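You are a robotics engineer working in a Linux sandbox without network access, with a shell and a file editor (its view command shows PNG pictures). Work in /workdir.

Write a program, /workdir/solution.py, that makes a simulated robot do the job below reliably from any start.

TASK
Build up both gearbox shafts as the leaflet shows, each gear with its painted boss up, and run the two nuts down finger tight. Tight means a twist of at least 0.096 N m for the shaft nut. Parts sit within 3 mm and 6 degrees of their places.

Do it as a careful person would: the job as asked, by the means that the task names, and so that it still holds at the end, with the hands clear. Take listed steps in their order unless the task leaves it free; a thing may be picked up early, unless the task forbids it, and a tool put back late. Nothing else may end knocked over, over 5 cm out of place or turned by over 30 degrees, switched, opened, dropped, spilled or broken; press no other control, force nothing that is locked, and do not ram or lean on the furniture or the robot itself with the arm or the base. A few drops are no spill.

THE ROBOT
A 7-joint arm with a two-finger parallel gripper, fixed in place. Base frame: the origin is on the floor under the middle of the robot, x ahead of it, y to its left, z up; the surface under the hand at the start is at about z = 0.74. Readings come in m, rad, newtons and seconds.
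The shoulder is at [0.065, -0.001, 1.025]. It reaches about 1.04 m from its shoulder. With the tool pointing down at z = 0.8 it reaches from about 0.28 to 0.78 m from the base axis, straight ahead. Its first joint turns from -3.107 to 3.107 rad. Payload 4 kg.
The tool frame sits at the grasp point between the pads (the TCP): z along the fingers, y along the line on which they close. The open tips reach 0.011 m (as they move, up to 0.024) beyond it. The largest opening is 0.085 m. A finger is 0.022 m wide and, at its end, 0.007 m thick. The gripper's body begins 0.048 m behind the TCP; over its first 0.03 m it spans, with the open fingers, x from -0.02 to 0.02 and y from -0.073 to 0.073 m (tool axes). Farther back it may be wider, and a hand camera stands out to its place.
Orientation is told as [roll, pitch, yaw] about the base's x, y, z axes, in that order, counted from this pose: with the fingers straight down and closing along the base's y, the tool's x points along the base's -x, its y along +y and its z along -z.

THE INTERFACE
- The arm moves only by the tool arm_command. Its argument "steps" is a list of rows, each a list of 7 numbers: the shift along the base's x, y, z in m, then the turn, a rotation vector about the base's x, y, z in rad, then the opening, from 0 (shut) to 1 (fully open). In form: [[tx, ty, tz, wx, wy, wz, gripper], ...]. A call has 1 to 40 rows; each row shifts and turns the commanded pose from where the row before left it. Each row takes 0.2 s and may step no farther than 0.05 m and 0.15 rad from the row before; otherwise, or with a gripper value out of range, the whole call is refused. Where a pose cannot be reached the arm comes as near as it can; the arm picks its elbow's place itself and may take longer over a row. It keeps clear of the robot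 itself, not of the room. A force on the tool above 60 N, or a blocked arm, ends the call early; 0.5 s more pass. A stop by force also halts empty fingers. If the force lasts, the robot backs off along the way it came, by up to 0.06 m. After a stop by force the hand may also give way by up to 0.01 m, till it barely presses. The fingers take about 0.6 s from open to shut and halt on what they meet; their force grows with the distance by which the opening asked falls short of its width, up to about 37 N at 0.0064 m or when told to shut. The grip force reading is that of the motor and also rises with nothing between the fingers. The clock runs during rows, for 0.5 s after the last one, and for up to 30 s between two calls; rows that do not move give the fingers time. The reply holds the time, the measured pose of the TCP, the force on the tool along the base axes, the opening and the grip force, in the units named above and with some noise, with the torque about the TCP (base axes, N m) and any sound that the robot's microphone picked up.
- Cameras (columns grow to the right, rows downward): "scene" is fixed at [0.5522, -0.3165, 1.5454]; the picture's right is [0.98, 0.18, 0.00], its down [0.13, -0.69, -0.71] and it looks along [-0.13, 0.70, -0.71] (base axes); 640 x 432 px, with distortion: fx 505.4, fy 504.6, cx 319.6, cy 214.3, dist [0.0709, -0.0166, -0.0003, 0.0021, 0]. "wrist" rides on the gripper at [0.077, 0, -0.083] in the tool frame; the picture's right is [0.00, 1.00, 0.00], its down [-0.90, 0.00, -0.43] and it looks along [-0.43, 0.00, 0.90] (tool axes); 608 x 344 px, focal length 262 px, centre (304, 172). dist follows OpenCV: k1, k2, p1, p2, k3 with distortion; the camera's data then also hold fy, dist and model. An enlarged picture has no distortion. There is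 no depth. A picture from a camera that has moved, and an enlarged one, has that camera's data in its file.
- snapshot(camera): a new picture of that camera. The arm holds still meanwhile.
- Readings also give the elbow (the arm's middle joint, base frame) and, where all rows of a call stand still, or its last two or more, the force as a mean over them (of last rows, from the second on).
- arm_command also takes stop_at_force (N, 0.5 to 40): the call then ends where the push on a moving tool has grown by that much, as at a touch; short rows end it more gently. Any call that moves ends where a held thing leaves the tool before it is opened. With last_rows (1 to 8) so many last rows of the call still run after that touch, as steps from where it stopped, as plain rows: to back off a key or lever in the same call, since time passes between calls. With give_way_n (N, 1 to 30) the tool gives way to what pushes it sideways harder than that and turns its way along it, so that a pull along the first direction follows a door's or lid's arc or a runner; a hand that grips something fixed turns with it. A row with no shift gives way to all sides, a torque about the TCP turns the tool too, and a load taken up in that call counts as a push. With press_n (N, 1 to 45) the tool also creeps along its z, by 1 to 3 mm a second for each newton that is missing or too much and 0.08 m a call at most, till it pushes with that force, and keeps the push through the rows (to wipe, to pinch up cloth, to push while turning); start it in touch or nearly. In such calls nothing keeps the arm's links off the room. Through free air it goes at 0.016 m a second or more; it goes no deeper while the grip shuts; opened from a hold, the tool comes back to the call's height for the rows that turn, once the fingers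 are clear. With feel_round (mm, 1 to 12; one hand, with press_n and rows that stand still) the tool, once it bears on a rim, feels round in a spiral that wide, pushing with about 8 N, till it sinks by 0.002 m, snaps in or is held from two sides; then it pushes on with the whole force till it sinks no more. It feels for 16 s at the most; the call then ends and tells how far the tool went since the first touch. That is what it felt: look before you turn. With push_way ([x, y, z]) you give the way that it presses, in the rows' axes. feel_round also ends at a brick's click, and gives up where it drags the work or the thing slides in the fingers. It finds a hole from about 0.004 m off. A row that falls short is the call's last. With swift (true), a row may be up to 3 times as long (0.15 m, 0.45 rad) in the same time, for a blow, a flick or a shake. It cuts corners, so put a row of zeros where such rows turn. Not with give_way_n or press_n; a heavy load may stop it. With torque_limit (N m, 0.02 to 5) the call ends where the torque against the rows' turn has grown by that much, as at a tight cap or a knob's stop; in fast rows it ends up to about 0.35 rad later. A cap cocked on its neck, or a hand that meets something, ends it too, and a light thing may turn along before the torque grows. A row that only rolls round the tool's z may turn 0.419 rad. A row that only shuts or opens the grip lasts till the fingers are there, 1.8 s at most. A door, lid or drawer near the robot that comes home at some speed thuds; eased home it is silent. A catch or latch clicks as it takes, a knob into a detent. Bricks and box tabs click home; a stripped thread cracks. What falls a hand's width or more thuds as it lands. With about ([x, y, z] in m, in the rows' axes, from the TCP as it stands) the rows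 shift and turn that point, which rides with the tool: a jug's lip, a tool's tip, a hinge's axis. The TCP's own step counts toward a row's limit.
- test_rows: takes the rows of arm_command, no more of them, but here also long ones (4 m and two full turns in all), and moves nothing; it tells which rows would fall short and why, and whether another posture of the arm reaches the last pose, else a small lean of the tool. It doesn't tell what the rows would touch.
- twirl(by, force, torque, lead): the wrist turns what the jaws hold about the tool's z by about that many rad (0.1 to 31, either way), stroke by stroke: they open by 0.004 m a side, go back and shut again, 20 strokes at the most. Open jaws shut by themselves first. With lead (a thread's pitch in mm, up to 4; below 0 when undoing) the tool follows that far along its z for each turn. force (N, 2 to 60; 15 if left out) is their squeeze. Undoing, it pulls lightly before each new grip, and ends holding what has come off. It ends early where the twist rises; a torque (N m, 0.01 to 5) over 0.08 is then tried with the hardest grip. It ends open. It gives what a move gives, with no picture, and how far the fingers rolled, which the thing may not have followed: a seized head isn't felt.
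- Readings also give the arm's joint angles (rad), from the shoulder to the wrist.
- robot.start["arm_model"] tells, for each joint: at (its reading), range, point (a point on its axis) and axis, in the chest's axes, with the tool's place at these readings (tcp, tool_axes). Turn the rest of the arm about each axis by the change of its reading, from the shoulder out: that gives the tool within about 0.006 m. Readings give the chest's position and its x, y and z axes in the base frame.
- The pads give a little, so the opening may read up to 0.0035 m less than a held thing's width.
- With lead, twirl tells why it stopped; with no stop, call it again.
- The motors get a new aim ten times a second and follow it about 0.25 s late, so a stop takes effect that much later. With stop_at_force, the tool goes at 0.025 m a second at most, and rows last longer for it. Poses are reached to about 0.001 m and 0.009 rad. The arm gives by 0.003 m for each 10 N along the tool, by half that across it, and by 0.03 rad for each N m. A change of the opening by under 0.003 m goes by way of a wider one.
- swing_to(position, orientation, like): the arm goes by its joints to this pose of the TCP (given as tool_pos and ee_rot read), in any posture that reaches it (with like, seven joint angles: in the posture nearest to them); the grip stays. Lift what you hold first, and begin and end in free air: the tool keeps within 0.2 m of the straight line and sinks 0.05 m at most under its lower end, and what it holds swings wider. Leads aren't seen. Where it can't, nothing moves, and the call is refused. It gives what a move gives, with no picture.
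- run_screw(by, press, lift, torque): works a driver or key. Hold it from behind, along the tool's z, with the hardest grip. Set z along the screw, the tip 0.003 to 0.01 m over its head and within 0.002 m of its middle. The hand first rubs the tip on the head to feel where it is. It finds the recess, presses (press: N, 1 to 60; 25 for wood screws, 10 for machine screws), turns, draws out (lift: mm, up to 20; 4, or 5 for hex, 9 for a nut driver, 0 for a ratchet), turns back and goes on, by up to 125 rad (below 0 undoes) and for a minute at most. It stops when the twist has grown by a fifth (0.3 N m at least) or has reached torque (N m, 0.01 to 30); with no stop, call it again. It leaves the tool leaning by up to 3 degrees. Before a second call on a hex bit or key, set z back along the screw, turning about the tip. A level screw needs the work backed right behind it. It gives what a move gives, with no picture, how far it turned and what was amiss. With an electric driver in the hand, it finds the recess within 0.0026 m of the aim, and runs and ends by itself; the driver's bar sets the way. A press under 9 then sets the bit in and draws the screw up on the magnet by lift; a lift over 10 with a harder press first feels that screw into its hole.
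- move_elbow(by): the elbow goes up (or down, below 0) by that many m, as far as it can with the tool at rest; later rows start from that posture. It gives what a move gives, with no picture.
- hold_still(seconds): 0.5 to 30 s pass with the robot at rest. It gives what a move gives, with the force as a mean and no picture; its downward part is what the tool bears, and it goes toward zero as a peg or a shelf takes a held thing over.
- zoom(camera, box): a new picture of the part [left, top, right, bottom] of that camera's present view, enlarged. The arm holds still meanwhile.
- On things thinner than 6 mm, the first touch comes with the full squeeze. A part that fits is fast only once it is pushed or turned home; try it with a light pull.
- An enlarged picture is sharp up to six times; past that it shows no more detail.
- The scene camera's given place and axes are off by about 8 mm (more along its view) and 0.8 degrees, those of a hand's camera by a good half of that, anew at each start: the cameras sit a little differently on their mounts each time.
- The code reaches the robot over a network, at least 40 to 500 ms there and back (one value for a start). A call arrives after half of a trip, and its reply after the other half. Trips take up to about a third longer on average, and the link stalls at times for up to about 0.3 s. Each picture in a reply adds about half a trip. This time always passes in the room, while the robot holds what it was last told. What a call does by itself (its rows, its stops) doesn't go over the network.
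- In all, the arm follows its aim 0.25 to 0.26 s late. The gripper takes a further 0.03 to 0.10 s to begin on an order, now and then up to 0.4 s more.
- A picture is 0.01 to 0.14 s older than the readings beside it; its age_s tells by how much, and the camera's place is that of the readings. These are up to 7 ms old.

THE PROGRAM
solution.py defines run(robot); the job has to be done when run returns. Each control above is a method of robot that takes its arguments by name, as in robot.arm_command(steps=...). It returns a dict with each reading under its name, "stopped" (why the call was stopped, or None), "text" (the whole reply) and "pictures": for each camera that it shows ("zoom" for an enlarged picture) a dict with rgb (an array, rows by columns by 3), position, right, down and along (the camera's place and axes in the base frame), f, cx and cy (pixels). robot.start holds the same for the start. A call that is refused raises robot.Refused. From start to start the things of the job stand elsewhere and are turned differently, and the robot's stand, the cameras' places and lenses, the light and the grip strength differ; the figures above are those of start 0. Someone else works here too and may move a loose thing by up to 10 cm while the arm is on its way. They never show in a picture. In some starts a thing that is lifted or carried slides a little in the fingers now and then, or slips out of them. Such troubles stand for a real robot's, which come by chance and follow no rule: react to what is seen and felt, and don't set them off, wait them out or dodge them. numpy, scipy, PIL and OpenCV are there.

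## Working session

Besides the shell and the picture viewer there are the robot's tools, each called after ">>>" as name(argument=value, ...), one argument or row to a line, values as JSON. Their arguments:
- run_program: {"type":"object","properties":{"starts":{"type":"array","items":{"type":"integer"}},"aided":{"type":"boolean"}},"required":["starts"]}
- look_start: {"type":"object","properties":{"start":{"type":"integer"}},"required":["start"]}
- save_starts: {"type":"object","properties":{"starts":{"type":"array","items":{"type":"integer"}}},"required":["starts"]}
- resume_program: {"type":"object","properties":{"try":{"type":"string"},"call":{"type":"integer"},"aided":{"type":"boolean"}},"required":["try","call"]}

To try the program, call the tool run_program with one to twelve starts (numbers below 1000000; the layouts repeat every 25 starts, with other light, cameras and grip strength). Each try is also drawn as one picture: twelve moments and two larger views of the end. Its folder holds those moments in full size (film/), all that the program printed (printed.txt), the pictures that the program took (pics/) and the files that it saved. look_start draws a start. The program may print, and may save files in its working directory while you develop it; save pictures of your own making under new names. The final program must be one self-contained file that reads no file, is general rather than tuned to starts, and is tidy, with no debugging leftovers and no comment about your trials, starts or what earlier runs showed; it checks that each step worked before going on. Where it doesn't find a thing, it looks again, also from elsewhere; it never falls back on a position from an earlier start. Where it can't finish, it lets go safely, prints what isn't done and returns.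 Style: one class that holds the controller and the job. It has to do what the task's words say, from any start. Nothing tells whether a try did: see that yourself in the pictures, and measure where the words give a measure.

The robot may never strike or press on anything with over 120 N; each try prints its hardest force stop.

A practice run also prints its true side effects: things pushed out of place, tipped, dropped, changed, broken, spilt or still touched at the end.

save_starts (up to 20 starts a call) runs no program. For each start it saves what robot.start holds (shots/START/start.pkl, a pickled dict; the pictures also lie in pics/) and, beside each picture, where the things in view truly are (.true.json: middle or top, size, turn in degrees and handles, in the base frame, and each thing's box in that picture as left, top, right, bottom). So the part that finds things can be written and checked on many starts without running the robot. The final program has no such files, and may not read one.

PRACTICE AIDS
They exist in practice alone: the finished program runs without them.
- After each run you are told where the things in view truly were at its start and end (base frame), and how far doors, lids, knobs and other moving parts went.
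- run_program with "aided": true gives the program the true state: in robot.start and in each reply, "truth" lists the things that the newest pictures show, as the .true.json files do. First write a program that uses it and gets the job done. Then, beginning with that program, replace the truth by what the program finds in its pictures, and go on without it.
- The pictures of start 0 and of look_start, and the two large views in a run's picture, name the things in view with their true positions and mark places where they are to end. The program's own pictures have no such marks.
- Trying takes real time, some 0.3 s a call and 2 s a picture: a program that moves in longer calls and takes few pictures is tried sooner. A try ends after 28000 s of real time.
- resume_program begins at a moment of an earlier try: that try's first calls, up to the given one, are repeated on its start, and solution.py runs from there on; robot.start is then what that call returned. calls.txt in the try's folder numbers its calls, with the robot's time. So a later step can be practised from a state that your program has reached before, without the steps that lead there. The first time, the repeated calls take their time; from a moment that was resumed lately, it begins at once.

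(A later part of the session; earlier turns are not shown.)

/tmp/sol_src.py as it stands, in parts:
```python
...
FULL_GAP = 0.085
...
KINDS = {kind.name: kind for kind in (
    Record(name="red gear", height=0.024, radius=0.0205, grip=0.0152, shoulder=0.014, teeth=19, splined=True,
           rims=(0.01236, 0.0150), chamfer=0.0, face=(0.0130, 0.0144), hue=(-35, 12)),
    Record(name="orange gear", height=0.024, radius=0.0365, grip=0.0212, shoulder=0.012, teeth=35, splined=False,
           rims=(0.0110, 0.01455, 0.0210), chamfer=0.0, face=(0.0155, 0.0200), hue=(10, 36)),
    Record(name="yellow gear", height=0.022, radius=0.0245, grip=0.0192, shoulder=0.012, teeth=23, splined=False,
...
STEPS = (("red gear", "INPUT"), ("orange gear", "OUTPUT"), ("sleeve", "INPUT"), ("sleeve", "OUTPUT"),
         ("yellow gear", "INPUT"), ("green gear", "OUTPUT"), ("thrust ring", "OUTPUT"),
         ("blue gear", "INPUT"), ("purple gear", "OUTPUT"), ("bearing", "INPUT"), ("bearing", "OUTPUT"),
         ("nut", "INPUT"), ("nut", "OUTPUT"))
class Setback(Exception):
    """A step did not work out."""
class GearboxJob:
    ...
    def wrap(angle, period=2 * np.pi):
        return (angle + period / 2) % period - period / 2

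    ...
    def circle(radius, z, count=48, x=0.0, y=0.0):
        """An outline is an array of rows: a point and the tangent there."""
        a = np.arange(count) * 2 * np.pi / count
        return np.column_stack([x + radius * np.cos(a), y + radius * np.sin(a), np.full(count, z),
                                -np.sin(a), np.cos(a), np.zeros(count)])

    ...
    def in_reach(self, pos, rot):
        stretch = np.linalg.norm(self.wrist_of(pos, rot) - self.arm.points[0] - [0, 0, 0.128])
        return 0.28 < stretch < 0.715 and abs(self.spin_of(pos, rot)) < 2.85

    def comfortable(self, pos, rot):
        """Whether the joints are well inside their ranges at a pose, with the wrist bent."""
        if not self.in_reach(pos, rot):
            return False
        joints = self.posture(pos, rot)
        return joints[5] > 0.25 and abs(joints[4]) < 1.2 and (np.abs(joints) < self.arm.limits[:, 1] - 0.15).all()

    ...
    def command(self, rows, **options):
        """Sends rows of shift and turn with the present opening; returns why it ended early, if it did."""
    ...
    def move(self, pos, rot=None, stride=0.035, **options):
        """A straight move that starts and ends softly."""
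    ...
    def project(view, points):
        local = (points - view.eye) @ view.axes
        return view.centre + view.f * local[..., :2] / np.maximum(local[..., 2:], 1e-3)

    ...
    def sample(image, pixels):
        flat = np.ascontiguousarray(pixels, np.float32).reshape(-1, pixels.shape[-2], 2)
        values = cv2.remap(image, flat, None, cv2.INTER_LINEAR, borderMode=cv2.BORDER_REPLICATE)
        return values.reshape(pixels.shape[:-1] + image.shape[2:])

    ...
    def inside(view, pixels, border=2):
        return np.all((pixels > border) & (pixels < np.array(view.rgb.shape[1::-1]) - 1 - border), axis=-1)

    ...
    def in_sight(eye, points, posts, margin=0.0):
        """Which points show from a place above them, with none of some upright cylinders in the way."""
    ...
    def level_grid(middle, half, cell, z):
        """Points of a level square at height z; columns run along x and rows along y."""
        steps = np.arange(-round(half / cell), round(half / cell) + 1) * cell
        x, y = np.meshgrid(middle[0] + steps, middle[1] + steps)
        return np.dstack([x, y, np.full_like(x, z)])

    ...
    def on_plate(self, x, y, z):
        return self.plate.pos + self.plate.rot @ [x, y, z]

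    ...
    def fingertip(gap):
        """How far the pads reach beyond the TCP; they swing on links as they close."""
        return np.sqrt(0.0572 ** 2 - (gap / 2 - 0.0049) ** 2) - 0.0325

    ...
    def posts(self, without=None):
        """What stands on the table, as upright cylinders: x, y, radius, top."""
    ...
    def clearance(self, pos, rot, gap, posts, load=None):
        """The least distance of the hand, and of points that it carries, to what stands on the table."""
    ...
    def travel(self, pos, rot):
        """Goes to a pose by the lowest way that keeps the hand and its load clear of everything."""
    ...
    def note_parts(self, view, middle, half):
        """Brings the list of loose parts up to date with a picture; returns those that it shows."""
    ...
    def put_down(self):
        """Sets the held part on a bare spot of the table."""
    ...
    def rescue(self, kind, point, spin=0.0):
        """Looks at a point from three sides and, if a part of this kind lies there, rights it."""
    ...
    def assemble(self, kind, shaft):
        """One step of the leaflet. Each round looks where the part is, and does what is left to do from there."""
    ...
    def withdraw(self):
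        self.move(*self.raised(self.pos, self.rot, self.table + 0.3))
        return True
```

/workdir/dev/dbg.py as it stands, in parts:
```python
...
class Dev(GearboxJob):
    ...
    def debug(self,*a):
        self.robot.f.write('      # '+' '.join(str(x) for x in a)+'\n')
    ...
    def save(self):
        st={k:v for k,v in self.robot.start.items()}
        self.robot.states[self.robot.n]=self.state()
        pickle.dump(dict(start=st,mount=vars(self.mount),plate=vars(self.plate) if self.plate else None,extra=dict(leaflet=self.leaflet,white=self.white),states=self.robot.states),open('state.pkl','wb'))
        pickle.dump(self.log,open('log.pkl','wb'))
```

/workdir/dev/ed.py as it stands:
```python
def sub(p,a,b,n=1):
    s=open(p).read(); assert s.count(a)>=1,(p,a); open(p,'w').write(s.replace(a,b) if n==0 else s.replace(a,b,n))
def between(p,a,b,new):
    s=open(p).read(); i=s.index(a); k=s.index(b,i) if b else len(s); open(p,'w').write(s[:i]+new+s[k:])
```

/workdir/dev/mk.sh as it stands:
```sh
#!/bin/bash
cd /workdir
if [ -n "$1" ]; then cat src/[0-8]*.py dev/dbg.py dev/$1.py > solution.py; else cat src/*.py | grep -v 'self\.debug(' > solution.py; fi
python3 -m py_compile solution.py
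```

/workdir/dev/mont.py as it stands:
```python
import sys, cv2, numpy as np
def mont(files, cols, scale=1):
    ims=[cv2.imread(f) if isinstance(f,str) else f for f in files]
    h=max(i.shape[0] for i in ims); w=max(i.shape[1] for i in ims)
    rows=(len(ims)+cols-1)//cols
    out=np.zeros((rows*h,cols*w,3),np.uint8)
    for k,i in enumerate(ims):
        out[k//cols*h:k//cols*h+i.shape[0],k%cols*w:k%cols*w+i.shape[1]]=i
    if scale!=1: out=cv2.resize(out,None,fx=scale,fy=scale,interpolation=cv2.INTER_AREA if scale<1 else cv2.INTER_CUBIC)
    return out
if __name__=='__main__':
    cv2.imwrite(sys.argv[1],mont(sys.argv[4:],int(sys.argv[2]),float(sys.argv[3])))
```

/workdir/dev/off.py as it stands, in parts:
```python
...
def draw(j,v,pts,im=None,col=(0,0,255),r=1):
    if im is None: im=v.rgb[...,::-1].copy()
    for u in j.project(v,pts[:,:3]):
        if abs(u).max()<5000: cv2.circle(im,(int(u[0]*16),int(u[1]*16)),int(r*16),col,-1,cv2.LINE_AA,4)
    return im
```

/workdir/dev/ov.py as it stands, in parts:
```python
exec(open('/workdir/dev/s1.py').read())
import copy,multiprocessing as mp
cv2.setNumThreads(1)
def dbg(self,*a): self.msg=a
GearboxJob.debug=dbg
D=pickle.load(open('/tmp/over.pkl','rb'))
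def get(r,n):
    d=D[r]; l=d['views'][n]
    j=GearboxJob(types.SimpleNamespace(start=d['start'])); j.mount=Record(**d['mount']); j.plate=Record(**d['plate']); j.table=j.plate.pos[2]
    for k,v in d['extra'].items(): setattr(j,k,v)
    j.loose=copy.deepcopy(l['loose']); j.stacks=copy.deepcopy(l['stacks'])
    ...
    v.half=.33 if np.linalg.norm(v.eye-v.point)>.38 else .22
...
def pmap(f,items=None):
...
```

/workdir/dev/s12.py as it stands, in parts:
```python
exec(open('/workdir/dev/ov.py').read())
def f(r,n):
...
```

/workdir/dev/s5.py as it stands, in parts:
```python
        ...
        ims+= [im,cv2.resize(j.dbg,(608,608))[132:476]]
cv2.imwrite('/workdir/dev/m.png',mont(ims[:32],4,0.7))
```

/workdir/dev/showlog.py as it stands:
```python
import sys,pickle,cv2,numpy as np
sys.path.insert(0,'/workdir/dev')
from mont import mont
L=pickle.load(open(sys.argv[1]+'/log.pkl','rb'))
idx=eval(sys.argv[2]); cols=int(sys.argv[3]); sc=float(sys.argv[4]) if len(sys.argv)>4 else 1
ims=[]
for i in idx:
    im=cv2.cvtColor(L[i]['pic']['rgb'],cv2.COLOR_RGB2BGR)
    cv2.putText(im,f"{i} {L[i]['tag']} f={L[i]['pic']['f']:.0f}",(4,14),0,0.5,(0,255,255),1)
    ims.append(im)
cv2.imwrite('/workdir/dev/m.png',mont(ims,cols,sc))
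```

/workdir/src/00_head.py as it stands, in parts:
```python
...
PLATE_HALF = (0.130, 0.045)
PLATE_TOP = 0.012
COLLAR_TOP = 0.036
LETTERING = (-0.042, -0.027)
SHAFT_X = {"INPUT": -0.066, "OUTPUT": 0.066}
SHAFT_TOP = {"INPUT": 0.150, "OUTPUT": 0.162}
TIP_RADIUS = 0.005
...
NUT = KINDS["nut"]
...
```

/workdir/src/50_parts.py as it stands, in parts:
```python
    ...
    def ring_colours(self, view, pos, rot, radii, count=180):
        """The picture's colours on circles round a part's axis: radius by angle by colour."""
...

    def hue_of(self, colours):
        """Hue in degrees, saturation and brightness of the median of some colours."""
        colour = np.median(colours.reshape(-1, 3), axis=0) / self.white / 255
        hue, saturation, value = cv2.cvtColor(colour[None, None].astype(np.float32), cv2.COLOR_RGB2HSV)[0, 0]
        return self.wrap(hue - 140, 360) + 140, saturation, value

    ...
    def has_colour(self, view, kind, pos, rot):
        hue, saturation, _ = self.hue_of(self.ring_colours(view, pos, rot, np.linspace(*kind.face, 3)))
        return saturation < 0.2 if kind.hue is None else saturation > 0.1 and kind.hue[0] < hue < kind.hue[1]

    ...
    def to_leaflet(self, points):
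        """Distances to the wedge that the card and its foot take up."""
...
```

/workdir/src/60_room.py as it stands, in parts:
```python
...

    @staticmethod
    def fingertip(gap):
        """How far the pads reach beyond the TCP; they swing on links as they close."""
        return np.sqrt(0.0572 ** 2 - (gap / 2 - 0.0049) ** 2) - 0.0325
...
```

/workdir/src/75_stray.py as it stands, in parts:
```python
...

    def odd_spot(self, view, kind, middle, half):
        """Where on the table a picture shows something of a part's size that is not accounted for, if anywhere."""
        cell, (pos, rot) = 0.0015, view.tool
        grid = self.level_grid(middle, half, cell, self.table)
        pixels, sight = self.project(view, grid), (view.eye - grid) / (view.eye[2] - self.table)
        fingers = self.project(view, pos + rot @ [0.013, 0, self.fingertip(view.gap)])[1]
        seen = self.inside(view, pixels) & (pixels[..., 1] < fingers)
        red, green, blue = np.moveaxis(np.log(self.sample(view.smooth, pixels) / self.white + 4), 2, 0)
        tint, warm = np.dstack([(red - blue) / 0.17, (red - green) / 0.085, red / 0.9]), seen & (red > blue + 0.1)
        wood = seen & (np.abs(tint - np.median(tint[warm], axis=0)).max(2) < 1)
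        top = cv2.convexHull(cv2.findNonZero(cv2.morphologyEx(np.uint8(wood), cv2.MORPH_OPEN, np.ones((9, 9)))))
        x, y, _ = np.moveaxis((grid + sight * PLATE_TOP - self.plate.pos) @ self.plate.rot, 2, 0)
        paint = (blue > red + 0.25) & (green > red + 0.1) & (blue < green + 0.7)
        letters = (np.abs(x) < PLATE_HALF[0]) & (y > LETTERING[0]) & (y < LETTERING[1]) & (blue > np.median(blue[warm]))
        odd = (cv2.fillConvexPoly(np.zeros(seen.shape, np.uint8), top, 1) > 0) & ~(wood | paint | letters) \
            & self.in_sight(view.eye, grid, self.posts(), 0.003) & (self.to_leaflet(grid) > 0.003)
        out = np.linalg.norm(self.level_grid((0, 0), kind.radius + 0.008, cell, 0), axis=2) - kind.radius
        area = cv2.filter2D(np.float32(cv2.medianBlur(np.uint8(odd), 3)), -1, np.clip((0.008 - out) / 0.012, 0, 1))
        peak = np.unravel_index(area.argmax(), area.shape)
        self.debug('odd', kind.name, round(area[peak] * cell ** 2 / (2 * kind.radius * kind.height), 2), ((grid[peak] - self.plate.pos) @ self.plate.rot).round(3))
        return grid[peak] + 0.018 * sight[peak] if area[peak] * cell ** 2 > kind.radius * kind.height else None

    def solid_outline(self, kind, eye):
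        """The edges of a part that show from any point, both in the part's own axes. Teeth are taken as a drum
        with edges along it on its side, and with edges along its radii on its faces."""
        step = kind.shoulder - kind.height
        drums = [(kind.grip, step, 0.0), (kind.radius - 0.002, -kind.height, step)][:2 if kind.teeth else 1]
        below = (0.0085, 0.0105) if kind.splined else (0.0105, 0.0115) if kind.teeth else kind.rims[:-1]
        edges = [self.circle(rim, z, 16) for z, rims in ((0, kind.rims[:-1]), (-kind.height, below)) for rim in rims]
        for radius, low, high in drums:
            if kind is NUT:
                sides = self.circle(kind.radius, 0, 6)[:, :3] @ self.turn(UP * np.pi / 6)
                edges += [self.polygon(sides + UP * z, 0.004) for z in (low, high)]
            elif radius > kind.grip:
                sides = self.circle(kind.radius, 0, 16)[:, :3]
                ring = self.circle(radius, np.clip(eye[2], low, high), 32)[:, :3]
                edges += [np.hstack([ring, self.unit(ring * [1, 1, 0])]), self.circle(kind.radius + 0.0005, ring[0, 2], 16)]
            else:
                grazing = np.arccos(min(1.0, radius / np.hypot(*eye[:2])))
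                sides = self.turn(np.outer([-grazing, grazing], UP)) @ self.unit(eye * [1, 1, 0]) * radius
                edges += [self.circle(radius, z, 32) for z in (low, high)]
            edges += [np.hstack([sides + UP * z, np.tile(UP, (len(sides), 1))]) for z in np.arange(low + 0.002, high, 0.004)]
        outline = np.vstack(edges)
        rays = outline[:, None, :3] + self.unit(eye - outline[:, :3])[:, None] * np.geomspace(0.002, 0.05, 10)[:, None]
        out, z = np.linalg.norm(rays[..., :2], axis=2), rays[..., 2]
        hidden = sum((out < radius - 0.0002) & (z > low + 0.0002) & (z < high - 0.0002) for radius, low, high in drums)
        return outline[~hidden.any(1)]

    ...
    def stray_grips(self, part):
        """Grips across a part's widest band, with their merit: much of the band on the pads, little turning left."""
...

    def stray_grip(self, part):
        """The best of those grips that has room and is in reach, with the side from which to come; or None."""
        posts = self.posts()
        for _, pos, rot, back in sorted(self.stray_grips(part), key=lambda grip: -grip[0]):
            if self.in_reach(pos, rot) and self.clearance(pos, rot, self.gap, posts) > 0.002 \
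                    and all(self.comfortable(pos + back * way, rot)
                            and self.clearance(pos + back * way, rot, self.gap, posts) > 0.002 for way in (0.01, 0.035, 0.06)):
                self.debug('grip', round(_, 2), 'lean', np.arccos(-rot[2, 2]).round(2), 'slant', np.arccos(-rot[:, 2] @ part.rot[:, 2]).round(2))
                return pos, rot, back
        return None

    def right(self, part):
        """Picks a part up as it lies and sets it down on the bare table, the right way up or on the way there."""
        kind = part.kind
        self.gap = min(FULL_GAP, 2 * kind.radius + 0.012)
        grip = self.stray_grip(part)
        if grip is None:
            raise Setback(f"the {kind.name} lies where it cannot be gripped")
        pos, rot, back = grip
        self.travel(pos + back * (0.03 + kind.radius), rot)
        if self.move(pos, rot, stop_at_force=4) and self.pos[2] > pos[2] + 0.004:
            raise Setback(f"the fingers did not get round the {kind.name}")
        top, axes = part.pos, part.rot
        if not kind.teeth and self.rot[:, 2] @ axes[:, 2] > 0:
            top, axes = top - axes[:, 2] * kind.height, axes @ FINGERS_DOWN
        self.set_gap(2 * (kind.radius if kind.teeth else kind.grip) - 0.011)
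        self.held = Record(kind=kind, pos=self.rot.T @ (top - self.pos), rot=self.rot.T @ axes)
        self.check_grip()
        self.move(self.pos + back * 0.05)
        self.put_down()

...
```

```bash
cd /workdir && python3 - <<'E'
exec(open('dev/ed.py').read())
p='src/50_parts.py'
sub(p,'"""Hue in degrees, saturation and brightness of the median of some colours."""','"""Hue in degrees, chroma and brightness of the median of some colours."""')
sub(p,'return self.wrap(hue - 140, 360) + 140, saturation, value','return self.wrap(hue - 140, 360) + 140, saturation * value, value')
sub(p,'''        hue, saturation, _ = self.hue_of(self.ring_colours(view, pos, rot, np.linspace(*kind.face, 3)))
        return saturation < 0.2 if kind.hue is None else saturation > 0.1 and kind.hue[0] < hue < kind.hue[1]''',
'''        hue, chroma, _ = self.hue_of(self.ring_colours(view, pos, rot, np.linspace(*kind.face, 3)))
        return chroma < 0.08 if kind.hue is None else chroma > 0.055 and kind.hue[0] < hue < kind.hue[1]''')
sub(p,'if part.score + part.fit > 1.3 \\','if part.score + part.fit > (1.15 if part.kind.teeth else 1.3) \\')
p='src/75_stray.py'
between(p,'    def odd_spot(','    def solid_outline(','''    def table_top(self, wood):
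        """The hull of the larger patches of a mask."""
        _, labels, sizes, _ = cv2.connectedComponentsWithStats(
            cv2.morphologyEx(np.uint8(wood), cv2.MORPH_OPEN, np.ones((9, 9))))
        patches = np.uint8((labels > 0) & (sizes[labels, cv2.CC_STAT_AREA] > 0.02 * wood.sum()))
        if patches.any():
            cv2.fillConvexPoly(patches, cv2.convexHull(cv2.findNonZero(patches)), 1)
        return patches > 0

    def odd_spot(self, view, kind, middle, half):
        """Where on the table a picture shows something of a part's size that is not accounted for, if anywhere."""
        cell, (pos, rot) = 0.0015, view.tool
        grid = self.level_grid(middle, half, cell, self.table)
        pixels, sight = self.project(view, grid), (view.eye - grid) / (view.eye[2] - self.table)
        fingers = self.project(view, pos + rot @ [0.013, 0, self.fingertip(view.gap)])[1]
        seen = self.inside(view, pixels) & (pixels[..., 1] < fingers)
        red, green, blue = np.moveaxis(np.log(self.sample(view.smooth, pixels) / self.white + 4), 2, 0)
        tint, warm = np.dstack([(red - blue) / 0.17, (red - green) / 0.085, red / 0.9]), seen & (red > blue + 0.1)
        if not warm.any():
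            return None
        wood = seen & (np.abs(tint - np.median(tint[warm], axis=0)).max(2) < 1)
        x, y, _ = np.moveaxis((grid + sight * PLATE_TOP - self.plate.pos) @ self.plate.rot, 2, 0)
        paint = (blue > red + 0.25) & (green > red + 0.1) & (blue < green + 0.7)
        letters = (np.abs(x) < PLATE_HALF[0]) & (y > LETTERING[0]) & (y < LETTERING[1]) & (blue > np.median(blue[warm]))
        odd = self.table_top(wood) & ~(wood | paint | letters) & (np.abs(x) < WORK_HALF[0]) & (np.abs(y) < WORK_HALF[1])
        rays = grid[odd][:, None] + np.arange(0, 0.28, 0.005)[:, None] * sight[odd][:, None]
        odd[odd] = self.in_sight(view.eye, grid[odd], self.posts(), 0.003) & (self.to_leaflet(rays).min(1) > 0.005)
        out = np.linalg.norm(self.level_grid((0, 0), kind.radius + 0.008, cell, 0), axis=2) - kind.radius
        area = cv2.filter2D(np.float32(cv2.medianBlur(np.uint8(odd), 3)), -1, np.clip((0.008 - out) / 0.012, 0, 1))
        peak = np.unravel_index(area.argmax(), area.shape)
        self.debug('odd', kind.name, round(area[peak] * cell ** 2 / (2 * kind.radius * kind.height), 2), ((grid[peak] - self.plate.pos) @ self.plate.rot).round(3))
        return grid[peak] + 0.018 * sight[peak] if area[peak] * cell ** 2 > kind.radius * kind.height else None

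''')
sub('src/00_head.py','LETTERING = (-0.042, -0.027)\n','LETTERING = (-0.042, -0.027)\nWORK_HALF = (0.52, 0.32)\n')
E
cat > dev/s8.py <<'E'
exec(open('/workdir/dev/ov.py').read())
def f(r,n):
    j,v=get(r,n); j.note_parts(v,v.point,v.half); j.msg=None
    j.odd_spot(v,NUT,v.point,v.half); p=j.on_plate(*j.msg[3])
    near=min(v.truth,key=lambda t:np.linalg.norm(p[:2]-t['centre'][:2])); d=np.linalg.norm(p[:2]-near['centre'][:2])
    return float(j.msg[2]),r,n,p,d,near['name'],near['tilt']
F=pmap(f); pickle.dump(F,open('/tmp/odd.pkl','wb'))
F=sorted((f for f in F if f[4]>.045),key=lambda f:-f[0]); print(len(F),[round(f[0],2) for f in F[:40]])
ims=[]
for s,r,n,p,*_ in F[:16]:
    j,v=get(r,n); im=draw(j,v,j.circle(.03,0,40)[:,:3]+p); cv2.putText(im,f"{v.name} {s:.2f}",(4,20),0,0.7,(0,255,255),2); ims.append(im)
cv2.imwrite('/workdir/dev/m.png',mont(ims,4,0.7))
E
time python3 dev/s8.py
```

```text
391 [0.49, 0.44, 0.43, 0.43, 0.43, 0.37, 0.35, 0.35, 0.35, 0.35, 0.35, 0.33, 0.32, 0.32, 0.31, 0.31, 0.31, 0.31, 0.31, 0.3, 0.3, 0.28, 0.28, 0.27, 0.26, 0.26, 0.26, 0.26, 0.26, 0.26, 0.26, 0.26, 0.26, 0.25, 0.25, 0.25, 0.25, 0.25, 0.25, 0.24]
real	4m1.903s
user	7m38.282s
sys	0m15.283s
```

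View /workdir/dev/m.png

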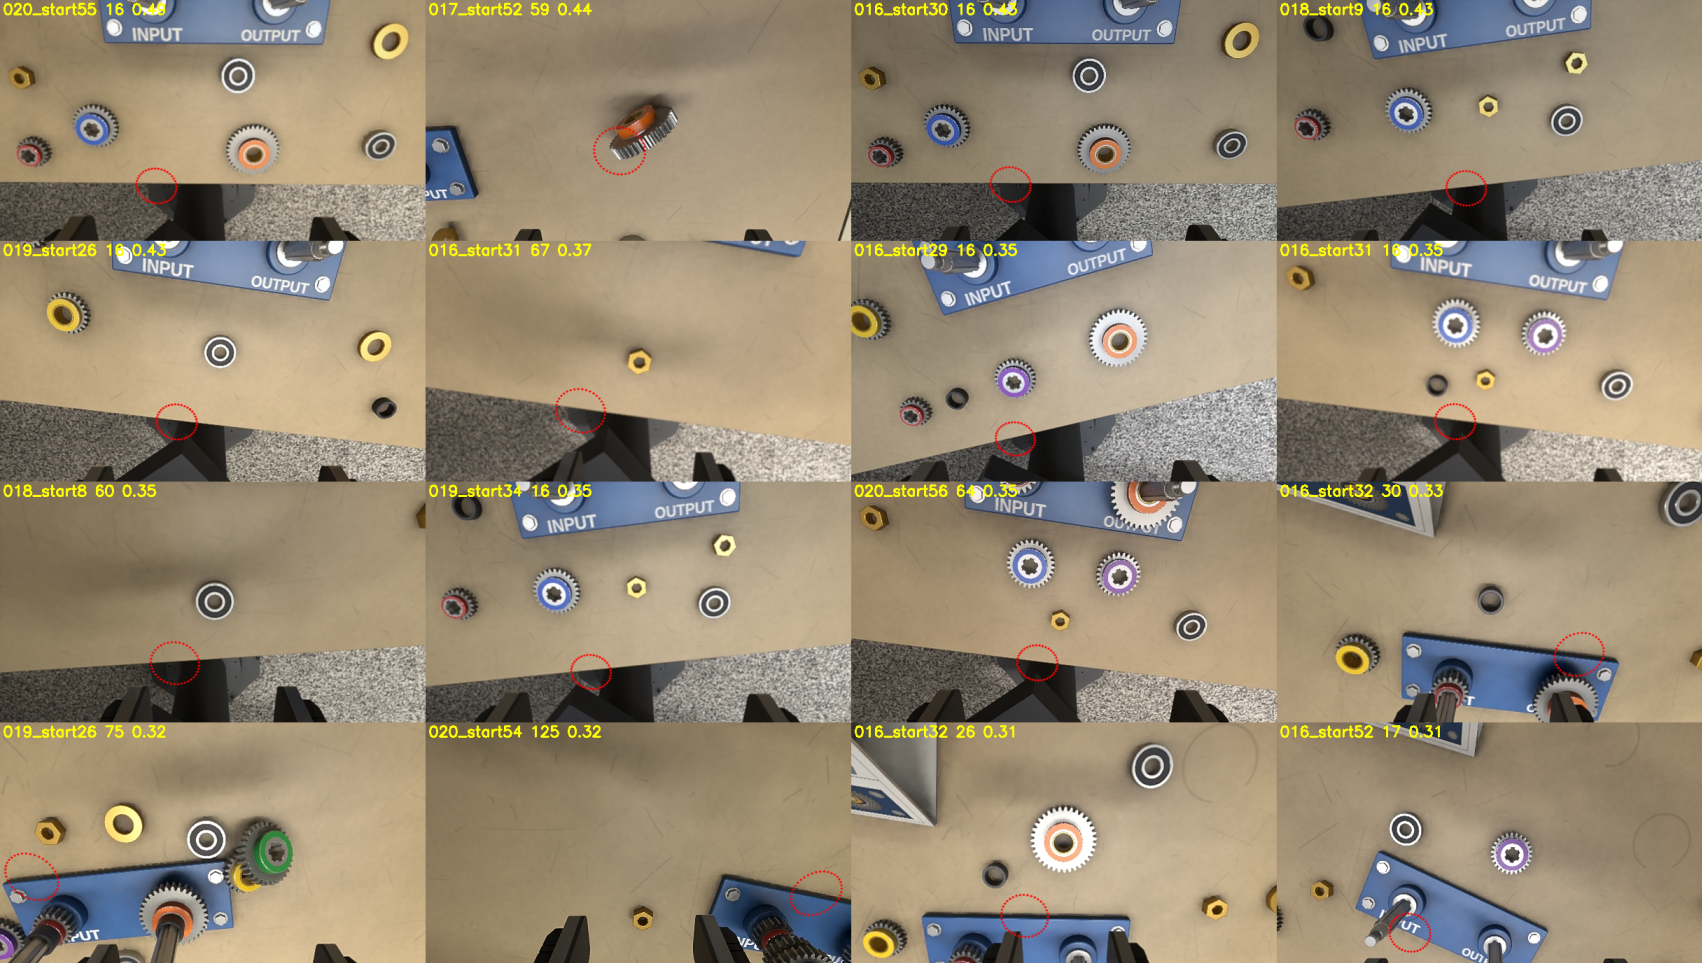

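```bash
cd /workdir && python3 - <<'E'
exec(open('dev/ed.py').read())
p='src/75_stray.py'
sub(p,'''    def table_top(self, wood):
        """The hull of the larger patches of a mask."""''','''    @staticmethod
    def table_top(wood):
        """What lies well inside the hull of the larger patches of a mask."""''')
sub(p,'        return patches > 0\n','        return cv2.erode(patches, np.ones((5, 5))) > 0\n')
between(p,'    def stray_grip(self, part):','        top, axes = part.pos, part.rot','''    def stray_grip(self, part):
        """The best of those grips that is in reach and has room, if need be by grazing what is near:
        the pose, the side from which to come and the opening."""
        posts, grips = self.posts(), sorted(self.stray_grips(part), key=lambda grip: -grip[0])
        for room, slack in ((0.002, 0.012), (0.001, 0.007), (-0.0005, 0.007), (-0.002, 0.006)):
            gap = min(FULL_GAP, 2 * part.kind.radius + slack)
            for _, pos, rot, back in grips:
                way = pos + np.outer((0, 0.01, 0.035, 0.06), back)
                if all(self.in_reach(at, rot) and self.clearance(at, rot, gap, posts) > room for at in way) \\
                        and all(self.comfortable(at, rot) for at in way):
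                    self.debug('grip', room, round(_, 2), 'lean', np.arccos(-rot[2, 2]).round(2), 'slant', np.arccos(-rot[:, 2] @ part.rot[:, 2]).round(2))
                    return pos, rot, back, gap
        raise Setback(f"the {part.kind.name} lies where it cannot be gripped")

    def right(self, part):
        """Picks a part up as it lies and sets it down on the bare table, the right way up or on the way there."""
        kind = part.kind
        pos, rot, back, self.gap = self.stray_grip(part)
        self.travel(pos + back * (0.03 + kind.radius), rot)
        if self.move(pos, rot, stop_at_force=4) and self.pos[2] > pos[2] + 0.004:
            raise Setback(f"the fingers did not get round the {kind.name}")
''')
sub(p,'''        self.move(self.pos + back * 0.05)
        self.put_down()''','''        self.command([np.r_[back * 0.004, 0, 0, 0]] * 12, stop_at_force=10, give_way_n=2)
        self.put_down()''')
E
grep -n "cannot be gripped" runs/020_start55/trace.txt runs/020_start56/trace.txt | head -3; for r in 55 56; do n=$(grep -n "cannot be gripped" runs/020_start$r/trace.txt | head -1 | cut -d: -f1); sed -n "$((n-16)),$((n+1))p" runs/020_start$r/trace.txt | cut -c1-170; echo; done; head -3 runs/020_start55/calls.txt; cat dev/e12.py | head -30
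```

```text
runs/020_start55/trace.txt:520:      # PRINT Setback: the nut lies where it cannot be gripped
runs/020_start55/trace.txt:542:      # PRINT Setback: the nut lies where it cannot be gripped
runs/020_start55/trace.txt:564:      # PRINT Setback: the nut lies where it cannot be gripped
      # shaft nut 0.25 0.57 [ 0.2 -0.3  1.8]
408 t=760.5 [nut I] arm_command {'rows': 21, 'sum': [58.48, -4.39, 0.16, 0.0, -0.0, -2.0], 'g': np.float64(0.022)} -> [0.4477, 0.4703, 0.9341] [-0.005, -0.002, -2.658] F[
409 t=None [nut I] zoom {'camera': 'wrist', 'box': [177, 171, 426, 312]} -> None None FNone TNone gNone None pic 97
      # shaft nut 0.21 0.49 [-0.7  0.   1.3]
410 t=763.3 [nut I] arm_command {'rows': 8, 'sum': [-45.04, 24.46, 29.17, -0.0, -0.0, 0.47], 'g': np.float64(0.022)} -> [0.404, 0.4945, 0.963] [-0.002, 0.009, -2.185] F[0
411 t=None [nut I] zoom {'camera': 'wrist', 'box': [109, 28, 500, 249]} -> None None FNone TNone gNone None pic 98
      # odd nut 0.83 [-0.122 -0.001  0.   ]
412 t=769.4 [nut I] arm_command {'rows': 22, 'sum': [-55.92, -1.17, -112.86, -0.0, -0.0, 2.14], 'g': np.float64(0.085)} -> [0.3484, 0.4925, 0.8511] [-0.002, 0.004, -0.049
413 t=None [nut I] zoom {'camera': 'wrist', 'box': [220, 152, 391, 249]} -> None None FNone TNone gNone None pic 99
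414 t=775.0 [nut I] arm_command {'rows': 22, 'sum': [57.79, 45.29, 25.42, -0.0, -0.0, -2.1], 'g': np.float64(0.085)} -> [0.4047, 0.5385, 0.8745] [-0.002, -0.002, -2.147] 
415 t=None [nut I] zoom {'camera': 'wrist', 'box': [230, 159, 382, 245]} -> None None FNone TNone gNone None pic 100
416 t=777.4 [nut I] arm_command {'rows': 6, 'sum': [-0.53, 0.3, 64.25, -0.0, 0.0, -0.0], 'g': np.float64(0.085)} -> [0.4048, 0.5369, 0.9402] [-0.002, -0.002, -2.147] F[0.
417 t=782.5 [nut I] arm_command {'rows': 22, 'sum': [8.89, -100.07, -0.12, -0.0, -0.0, -2.1], 'g': np.float64(0.085)} -> [0.4132, 0.438, 0.9407] [0.0, -0.002, 2.034] F[-0
418 t=784.4 [nut I] arm_command {'rows': 6, 'sum': [0.15, -0.05, -38.37, -0.0, -0.0, 0.0], 'g': np.float64(0.085)} -> [0.4133, 0.4369, 0.9019] [0.002, -0.002, 2.035] F[-0
419 t=None [nut I] zoom {'camera': 'wrist', 'box': [237, 164, 370, 239]} -> None None FNone TNone gNone None pic 101
      # pose nut 0.42 [0.3819 0.4954 0.76  ] [-0.121  0.006  0.02 ] tilt 2.0
      # PRINT Setback: the nut lies where it cannot be gripped
      # LET GO

      # pose bearing 0.27 [0.0316 0.4146 0.7697] [-0.262 -0.249  0.03 ] tilt 60.0
469 t=980.7 [bearing O] arm_command {'rows': 18, 'sum': [410.4, 113.29, 197.71, 0.04, -0.12, 1.36], 'g': np.float64(0.085)} -> [0.488, 0.5006, 1.0475] [0.002, 0.1, -2.279
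470 t=None [bearing O] zoom {'camera': 'wrist', 'box': [116, 28, 489, 239]} -> None None FNone TNone gNone None pic 127
      # odd bearing 0.74 [-0.03  -0.031  0.   ]
471 t=987.7 [bearing O] arm_command {'rows': 23, 'sum': [-194.37, -80.74, -106.78, -0.14, -0.02, 2.18], 'g': np.float64(0.085)} -> [0.2947, 0.4211, 0.9408] [0.002, -0.003
472 t=989.6 [bearing O] arm_command {'rows': 6, 'sum': [-0.49, -0.61, -40.72, -0.0, 0.0, 0.0], 'g': np.float64(0.085)} -> [0.2939, 0.4206, 0.9004] [0.0, 0.005, -0.103] F[
473 t=None [bearing O] zoom {'camera': 'wrist', 'box': [223, 154, 380, 243]} -> None None FNone TNone gNone None pic 128
474 t=991.8 [bearing O] arm_command {'rows': 6, 'sum': [0.38, 0.82, 40.1, 0.0, 0.0, -0.0], 'g': np.float64(0.085)} -> [0.2948, 0.421, 0.9408] [0.0, 0.005, -0.101] F[0.3, 
475 t=996.9 [bearing O] arm_command {'rows': 22, 'sum': [103.85, 43.28, -0.31, -0.01, -0.0, -2.1], 'g': np.float64(0.085)} -> [0.3985, 0.4642, 0.9408] [-0.003, 0.002, -2.
476 t=998.8 [bearing O] arm_command {'rows': 6, 'sum': [-0.15, -0.06, -40.72, -0.0, -0.0, -0.0], 'g': np.float64(0.085)} -> [0.3986, 0.4643, 0.8991] [-0.003, 0.002, -2.19
477 t=None [bearing O] zoom {'camera': 'wrist', 'box': [224, 155, 381, 244]} -> None None FNone TNone gNone None pic 129
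478 t=1001.1 [bearing O] arm_command {'rows': 6, 'sum': [0.35, 0.18, 40.55, 0.0, 0.0, 0.0], 'g': np.float64(0.085)} -> [0.3989, 0.4657, 0.9404] [-0.003, 0.004, -2.194] F[
479 t=1006.2 [bearing O] arm_command {'rows': 22, 'sum': [-38.63, -146.38, -0.17, 0.42, 0.09, -2.07], 'g': np.float64(0.085)} -> [0.3615, 0.318, 0.9404] [-0.262, -0.152, 
480 t=1008.0 [bearing O] arm_command {'rows': 6, 'sum': [-0.5, 0.14, -57.02, -0.0, 0.0, -0.0], 'g': np.float64(0.085)} -> [0.3608, 0.3191, 0.8827] [-0.26, -0.152, 2.006] 
481 t=None [bearing O] zoom {'camera': 'wrist', 'box': [224, 153, 383, 243]} -> None None FNone TNone gNone None pic 130
      # pose bearing 0.49 [0.3638 0.4229 0.7739] [-0.033 -0.009  0.034] tilt 70.0
      # PRINT Setback: the bearing lies where it cannot be gripped
      # LET GO

1 1.1 s arm_command
2 9.8 s swing_to
3 10.0 s snapshot
NAMES={'black spacer sleeve':'sleeve','sealed bearing':'bearing','bronze thrust ring':'thrust ring','shaft nut':'nut'}
def truth_near(j,p):
    t=min(j.robot.truth,key=lambda t:np.linalg.norm(np.array(t['centre'][:2])-p[:2])); return t['name'],t['centre'],t['yaw'],t['tilt']
def flipped(j,part):
    k=copy.copy(part.kind); k.teeth=1
    return Record(kind=k,pos=part.pos,rot=part.rot)
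class Tumbler(Dev):
    want=None
    def stray_grips(self,part):
        if self.want is None: yield from super().stray_grips(part); return
        k=copy.copy(part.kind); k.teeth=1; band=k.shoulder or k.height
        hub=part.pos-part.rot[:,2]*(k.height-band/2); r=part.rot@FINGERS_DOWN
        yield from super().stray_grips(Record(kind=k,pos=hub+r[:,2]*(k.height-band/2),rot=r))
    def resting_poses(self):
        if self.want is None: yield from super().resting_poses(); return
        kind, axis, load, posts = self.held.kind, self.held.rot[:, 2], self.load(), self.posts()
        slant, gap = np.arctan2(axis[0], -axis[2]), min(FULL_GAP, self.reading["finger_gap"] + 0.011)
        for tilt in self.want:
            leaning = self.turn([0, min(self.wrap(slant - tilt), self.wrap(slant + tilt), key=abs), 0]) @ FINGERS_DOWN
            height = -(load @ leaning[2]).min()
            if height + self.lowest(leaning, self.reading["finger_gap"]) < 0.0005: continue
            for spot in self.bare_spots(kind):
                rots = self.turn(np.outer(np.arange(12) * np.pi / 6, UP)) @ leaning
                for rot in sorted(rots, key=lambda rot: abs(self.spin_of(spot, rot))):
                    pos = spot + UP * height - rot @ load.mean(0) * [1, 1, 0]
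                    if self.in_reach(pos, rot) and self.clearance(pos, rot, gap, posts) > 0.003 and self.comfortable(pos, rot) and self.comfortable(pos + UP * 0.06, rot):
                        self.left=Record(kind=kind,pos=pos+rot@self.held.pos,rot=rot@self.held.rot)
                        yield spot, pos, rot
                        break
    def shots(self,tag,kind,p):
```

```bash
cd /workdir && cat > dev/e15.py <<'E'
def run(robot):
    RUN,CALL=open('/workdir/dev/resume.txt').read().split()
    j=Dev(robot,RUN,int(CALL)); j.troubled=False
    try:
        for name,shaft in STEPS[sum(map(len,j.stacks.values())):][:1]:
            j.assemble(KINDS[name],shaft)
        j.withdraw()
    finally:
        print('clock',j.reading.get('clock'),'calls',j.robot.n); j.save()
E
echo "020_start55 410" > dev/resume.txt; dev/mk.sh e15
```

```text
(no output)
```

>>> resume_program(
  try="020_start55",
  call=410,
  aided=true,
)

```text
start 55: the program ran to its end; ended at 1077 s after 82 calls; force stops 0; side effects: gs yellow was dropped, not set down; gs bearing1 was dropped, not set down; gs bearing0 was dropped, not set down; picture: runs/021_start55/film.png
truly, at the start (base frame, m): red marked gear middle [0.156, 0.45, 0.752], turned -155.0 degrees; black spacer sleeve middle [0.238, 0.583, 0.748], turned -112.0 degrees; yellow marked gear middle [0.396, 0.651, 0.751], turned 40.0 degrees; blue marked gear middle [0.247, 0.412, 0.751], turned 65.0 degrees; sealed bearing middle [0.504, 0.121, 0.746], turned -90.0 degrees; orange marked gear middle [0.375, 0.238, 0.752], turned -43.0 degrees; black spacer sleeve middle [0.555, 0.434, 0.748], turned -78.0 degrees; green marked gear middle [0.787, 0.334, 0.752], turned 113.0 degrees; bronze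 thrust ring middle [0.583, 0.228, 0.745], turned 114.0 degrees; purple marked gear middle [0.636, 0.339, 0.751], turned -19.0 degrees; sealed bearing middle [0.428, 0.327, 0.746], turned -17.0 degrees; shaft nut middle [0.233, 0.515, 0.747], turned 11.0 degrees; shaft nut middle [0.336, 0.563, 0.747], turned -46.0 degrees
truly, at the end (base frame, m): red marked gear middle [0.417, 0.452, 0.788], turned -165.0 degrees; yellow marked gear middle [0.418, 0.453, 0.827], turned 31.0 degrees; blue marked gear middle [0.418, 0.453, 0.849], turned 74.0 degrees; sealed bearing middle [0.51, 0.359, 0.878], turned -75.0 degrees; orange marked gear middle [0.511, 0.359, 0.788], turned -30.0 degrees; green marked gear middle [0.511, 0.359, 0.828], turned 133.0 degrees; purple marked gear middle [0.511, 0.359, 0.861], turned 15.0 degrees; sealed bearing middle [0.418, 0.453, 0.866], turned -93.0 degrees; shaft nut middle [0.233, 0.515, 0.747], turned 11.0 degrees; shaft nut middle [0.417, 0.452, 0.881], turned 88.0 degrees; leaflet middle [0.528, 0.761, 0.873], turned -46.0 degrees
clock 1077.1 calls 492
```

```bash
cd /workdir && grep -E "^ +#" runs/021_start55/trace.txt | cut -c1-150 | head -30; echo "020_start56 469" > dev/resume.txt; cat > dev/e15.py <<'E'
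def run(robot):
    RUN,CALL=open('/workdir/dev/resume.txt').read().split()
    j=Dev(robot,RUN,int(CALL)); j.troubled=False
    try:
        for name,shaft in STEPS[sum(map(len,j.stacks.values())):][:1]:
            if name=='bearing': j.rescue(KINDS[name],j.on_plate(-.03,-.02,.018))
            j.assemble(KINDS[name],shaft)
        j.withdraw()
    finally:
        print('clock',j.reading.get('clock'),'calls',j.robot.n); j.save()
E
dev/mk.sh e15
```

```text
      # odd nut 1.48 [-0.121 -0.002  0.   ]
      # pose nut 0.42 [0.3814 0.4951 0.7595] [-0.122  0.005  0.02 ] tilt 2.0
      # grip -0.0005 -0.35 lean 0.2 slant 0.24
      # put down [-0.18  0.    0.  ] lean 0.24 tilt 0.0
      # close nut 0.72 0.84 [-0.8 -0.6 -0. ] [4.262 0.    0.038]
      # held nut 0.62 0.98 [ 0.7 -0.2 -1.2] [-0.2  1.2 -0.7]
      # shift -0.0093 -0.0 [-65.9   0.  144. ] [-1.7, -1.2, -0.2] False
      # started [-65.9   0.3 142.9] [-1.4, -0.6, 4.3] None
      # shift 0.001 -0.001 [-65.8   0.4 142.9] [-1.7, -1.6, 2.5] False
      # shaft nut 0.77 0.93 [0.1 0.4 9.5]
      # close nut 0.79 0.89 [-0.1  0.2 -0. ] [3.835 0.    0.038]
      # twirl 25.0 15.533 None [0.8, 0.3, 0.2] [1.173, 0.78, 0.555, 1.227, -0.412, 1.239, -2.873]
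      # unwound [0.724, 0.754, -0.354, 1.159, 0.246, 1.269, -0.435]
      # shaft nut 0.86 0.96 [0.  0.2 6.2]
      # close nut 0.74 0.81 [ 0.2  0.2 -0. ] [4.029 0.    0.038]
      # twirl 25.0 15.708 None [0.5, -1.1, 0.4] [1.147, 0.78, 0.497, 1.222, -0.368, 1.23, -2.906]
      # unwound [0.731, 0.757, -0.344, 1.145, 0.243, 1.285, -0.393]
      # shaft nut 0.85 0.85 [0.2 0.3 2.4]
      # close nut 0.75 0.81 [-0.   0.5 -0. ] [4.031 0.    0.038]
      # twirl 25.0 1.728 the twist at the wrist rose to the torque asked for [-0.3, -0.1, 0.2] [0.84, 0.756, -0.124, 1.215, 0.093, 1.178, -1.028]
      # unwound [0.707, 0.763, -0.405, 1.154, 0.29, 1.285, -0.131]
      # shaft nut 0.88 0.86 [0.1 0.2 1.9]
```

>>> resume_program(
  try="020_start56",
  call=469,
  aided=true,
)

```text
start 56: the program crashed; ended at 1043 s after 18 calls; force stops 0; side effects: gs ring was dropped, not set down; gs green was dropped, not set down; gs orange was dropped, not set down; gs bearing0 was dropped, not set down; picture: runs/022_start56/film.png
truly, at the start (base frame, m): red marked gear middle [0.114, 0.583, 0.752], turned 112.0 degrees; black spacer sleeve middle [0.215, 0.322, 0.748], turned 163.0 degrees; yellow marked gear middle [0.407, 0.554, 0.751], turned 167.0 degrees; blue marked gear middle [0.29, 0.371, 0.751], turned -146.0 degrees; sealed bearing middle [0.412, 0.175, 0.746], turned -48.0 degrees; orange marked gear middle [0.526, 0.032, 0.752], turned -99.0 degrees; black spacer sleeve middle [0.578, 0.388, 0.748], turned 175.0 degrees; green marked gear middle [0.601, 0.21, 0.752], turned 124.0 degrees; bronze thrust ring middle [0.823, 0.307, 0.745], turned -107.0 degrees; purple marked gear middle [0.37, 0.294, 0.751], turned 70.0 degrees; sealed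 bearing middle [0.714, 0.396, 0.746], turned 3.0 degrees; shaft nut middle [0.176, 0.523, 0.747], turned -157.0 degrees; shaft nut middle [0.273, 0.289, 0.747], turned -108.0 degrees
truly, at the end (base frame, m): red marked gear middle [0.346, 0.452, 0.788], turned -165.0 degrees; yellow marked gear middle [0.346, 0.453, 0.827], turned 151.0 degrees; blue marked gear middle [0.347, 0.452, 0.849], turned -164.0 degrees; sealed bearing middle [0.364, 0.407, 0.758], turned -55.0 degrees; orange marked gear middle [0.44, 0.359, 0.788], turned -57.0 degrees; green marked gear middle [0.44, 0.359, 0.828], turned 136.0 degrees; bronze thrust ring middle [0.44, 0.36, 0.845], turned -86.0 degrees; purple marked gear middle [0.44, 0.359, 0.861], turned 135.0 degrees; sealed bearing middle [0.346, 0.452, 0.866], turned 18.0 degrees; shaft nut middle [0.176, 0.523, 0.747], turned -157.0 degrees; shaft nut middle [0.273, 0.289, 0.747], turned -108.0 degrees; leaflet middle [0.495, 0.723, 0.873], turned -51.0 degrees
clock 1042.6 calls 487
Traceback (most recent call last):
  File "solution.py", line 1410, in run
    if name=='bearing': j.rescue(KINDS[name],j.on_plate(-.03,-.02,.018))
                        ~~~~~~~~^^^^^^^^^^^^^^^^^^^^^^^^^^^^^^^^^^^^^^^^
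  File "solution.py", line 1157, in rescue
    self.right(part)
    ~~~~~~~~~~^^^^^^
  File "solution.py", line 1147, in right
    self.put_down()
    ~~~~~~~~~~~~~^^
  File "solution.py", line 993, in put_down
    self.travel(pos + UP * 0.05, rot)
    ~~~~~~~~~~~^^^^^^^^^^^^^^^^^^^^^^
  File "solution.py", line 778, in travel
    stopped = self.move(*stop)
  File "solution.py", line 250, in move
    stopped = self.command(rows + [np.zeros(6)], **options)
  File "solution.py", line 211, in command
    self.check_grip()
    ~~~~~~~~~~~~~~~^^
  File "solution.py", line 222, in check_grip
    raise Setback(f"the {kind.name} is not in the fingers")
<run_path>.Setback: the bearing is not in the fingers
```

```bash
cd /workdir && tail -14 runs/022_start56/trace.txt | cut -c1-330; python3 dev/showlog.py runs/022_start56 "[0,1,2]" 3 1
```

```text
477 t=999.6 [bearing O] arm_command {'rows': 6, 'sum': [-0.02, -0.59, 40.24, 0.0, 0.0, 0.0], 'g': np.float64(0.085)} -> [0.3979, 0.4647, 0.9403] [-0.002, 0.002, -2.192] F[-0.3, 0.0, 0.8] T[0.01, -0.03, -0.02] g0.0849 0.1 
478 t=1004.7 [bearing O] arm_command {'rows': 22, 'sum': [-37.85, -144.96, -0.13, 0.42, 0.08, -2.07], 'g': np.float64(0.085)} -> [0.3603, 0.3196, 0.9391] [-0.262, -0.147, 2.009] F[0.2, 0.1, -0.5] T[0.02, 0.03, 0.02] g0.0849 0.0 
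479 t=1006.6 [bearing O] arm_command {'rows': 6, 'sum': [-0.22, -0.07, -56.56, 0.0, 0.0, -0.0], 'g': np.float64(0.085)} -> [0.3598, 0.3205, 0.8826] [-0.26, -0.147, 2.009] F[0.6, 0.2, -0.4] T[-0.04, 0.0, 0.0] g0.0849 0.1 
480 t=None [bearing O] zoom {'camera': 'wrist', 'box': [223, 154, 382, 244]} -> None None FNone TNone gNone None pic 2
      # pose bearing 0.52 [0.3639 0.4234 0.774 ] [-0.033 -0.008  0.034] tilt 70.0
      # grip -0.002 -0.74 lean 0.32 slant 1.01
481 t=1024.2 [bearing O] arm_command {'rows': 2, 'sum': [0.09, 0.71, 17.01, -0.0, -0.0, 0.0], 'g': np.float64(0.048)} -> [0.36, 0.3223, 0.8993] [-0.262, -0.147, 2.009] F[-0.4, -0.1, 0.8] T[-0.01, -0.02, 0.01] g0.0479 0.1 
482 t=1031.5 [bearing O] arm_command {'rows': 33, 'sum': [-1.76, 82.71, 0.22, -0.32, -0.82, 3.32], 'g': np.float64(0.048)} -> [0.356, 0.4037, 0.8993] [0.253, 0.194, -0.817] F[0.1, -0.1, -1.0] T[0.02, 0.0, 0.01] g0.0479 0.0 
483 t=1033.4 [bearing O] arm_command {'rows': 6, 'sum': [0.74, 0.05, -57.22, -0.0, 0.0, 0.0], 'g': np.float64(0.048)} -> [0.3564, 0.4036, 0.8429] [0.252, 0.194, -0.818] F[-0.7, 0.3, -0.2] T[0.01, 0.01, 0.0] g0.0479 0.1 
484 t=1036.3 [bearing O] arm_command {'stop_at_force': 4, 'rows': 6, 'sum': [10.0, 8.16, -49.62, -0.0, 0.0, 0.0], 'g': np.float64(0.048)} -> [0.3672, 0.4118, 0.793] [0.251, 0.194, -0.81] F[0.3, 0.3, 0.1] T[0.0, 0.0, -0.03] g0.0479 0.0 
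485 t=1037.8 [bearing O] arm_command {'rows': 3, 'sum': [0.0, 0.0, 0.0, 0.0, 0.0, 0.0], 'g': np.float64(0.031)} -> [0.3681, 0.4126, 0.7936] [0.253, 0.194, -0.81] F[0.14, 0.37, 0.38] T[-0.01, -0.02, 0.02] g0.0417 34.3 
486 t=1040.9 [bearing O] arm_command {'stop_at_force': 10, 'give_way_n': 2, 'rows': 12, 'sum': [-8.85, -7.6, 46.56, 0.0, 0.0, 0.0], 'g': np.float64(0.031)} -> [0.3607, 0.4015, 0.8395] [0.248, 0.189, -0.81] F[0.8, -2.8, -3.3] T[-0.11, -0.02, 0.01] g0.0417 33.5 
      # put down [-0.02 -0.1   0.  ] lean 0.71 tilt 0.3
487 t=1042.6 [bearing O] arm_command {'rows': 2, 'sum': [0.0, 0.0, 20.42, 0.0, 0.0, 0.0], 'g': np.float64(0.031)} -> [0.3603, 0.4037, 0.8611] [0.248, 0.189, -0.81] F[-0.3, 0.6, 0.7] T[-0.01, 0.0, 0.0] g0.0312 0.0 stopped in row 2: the held thing left the tool; the commanded pose is now the measured one
```

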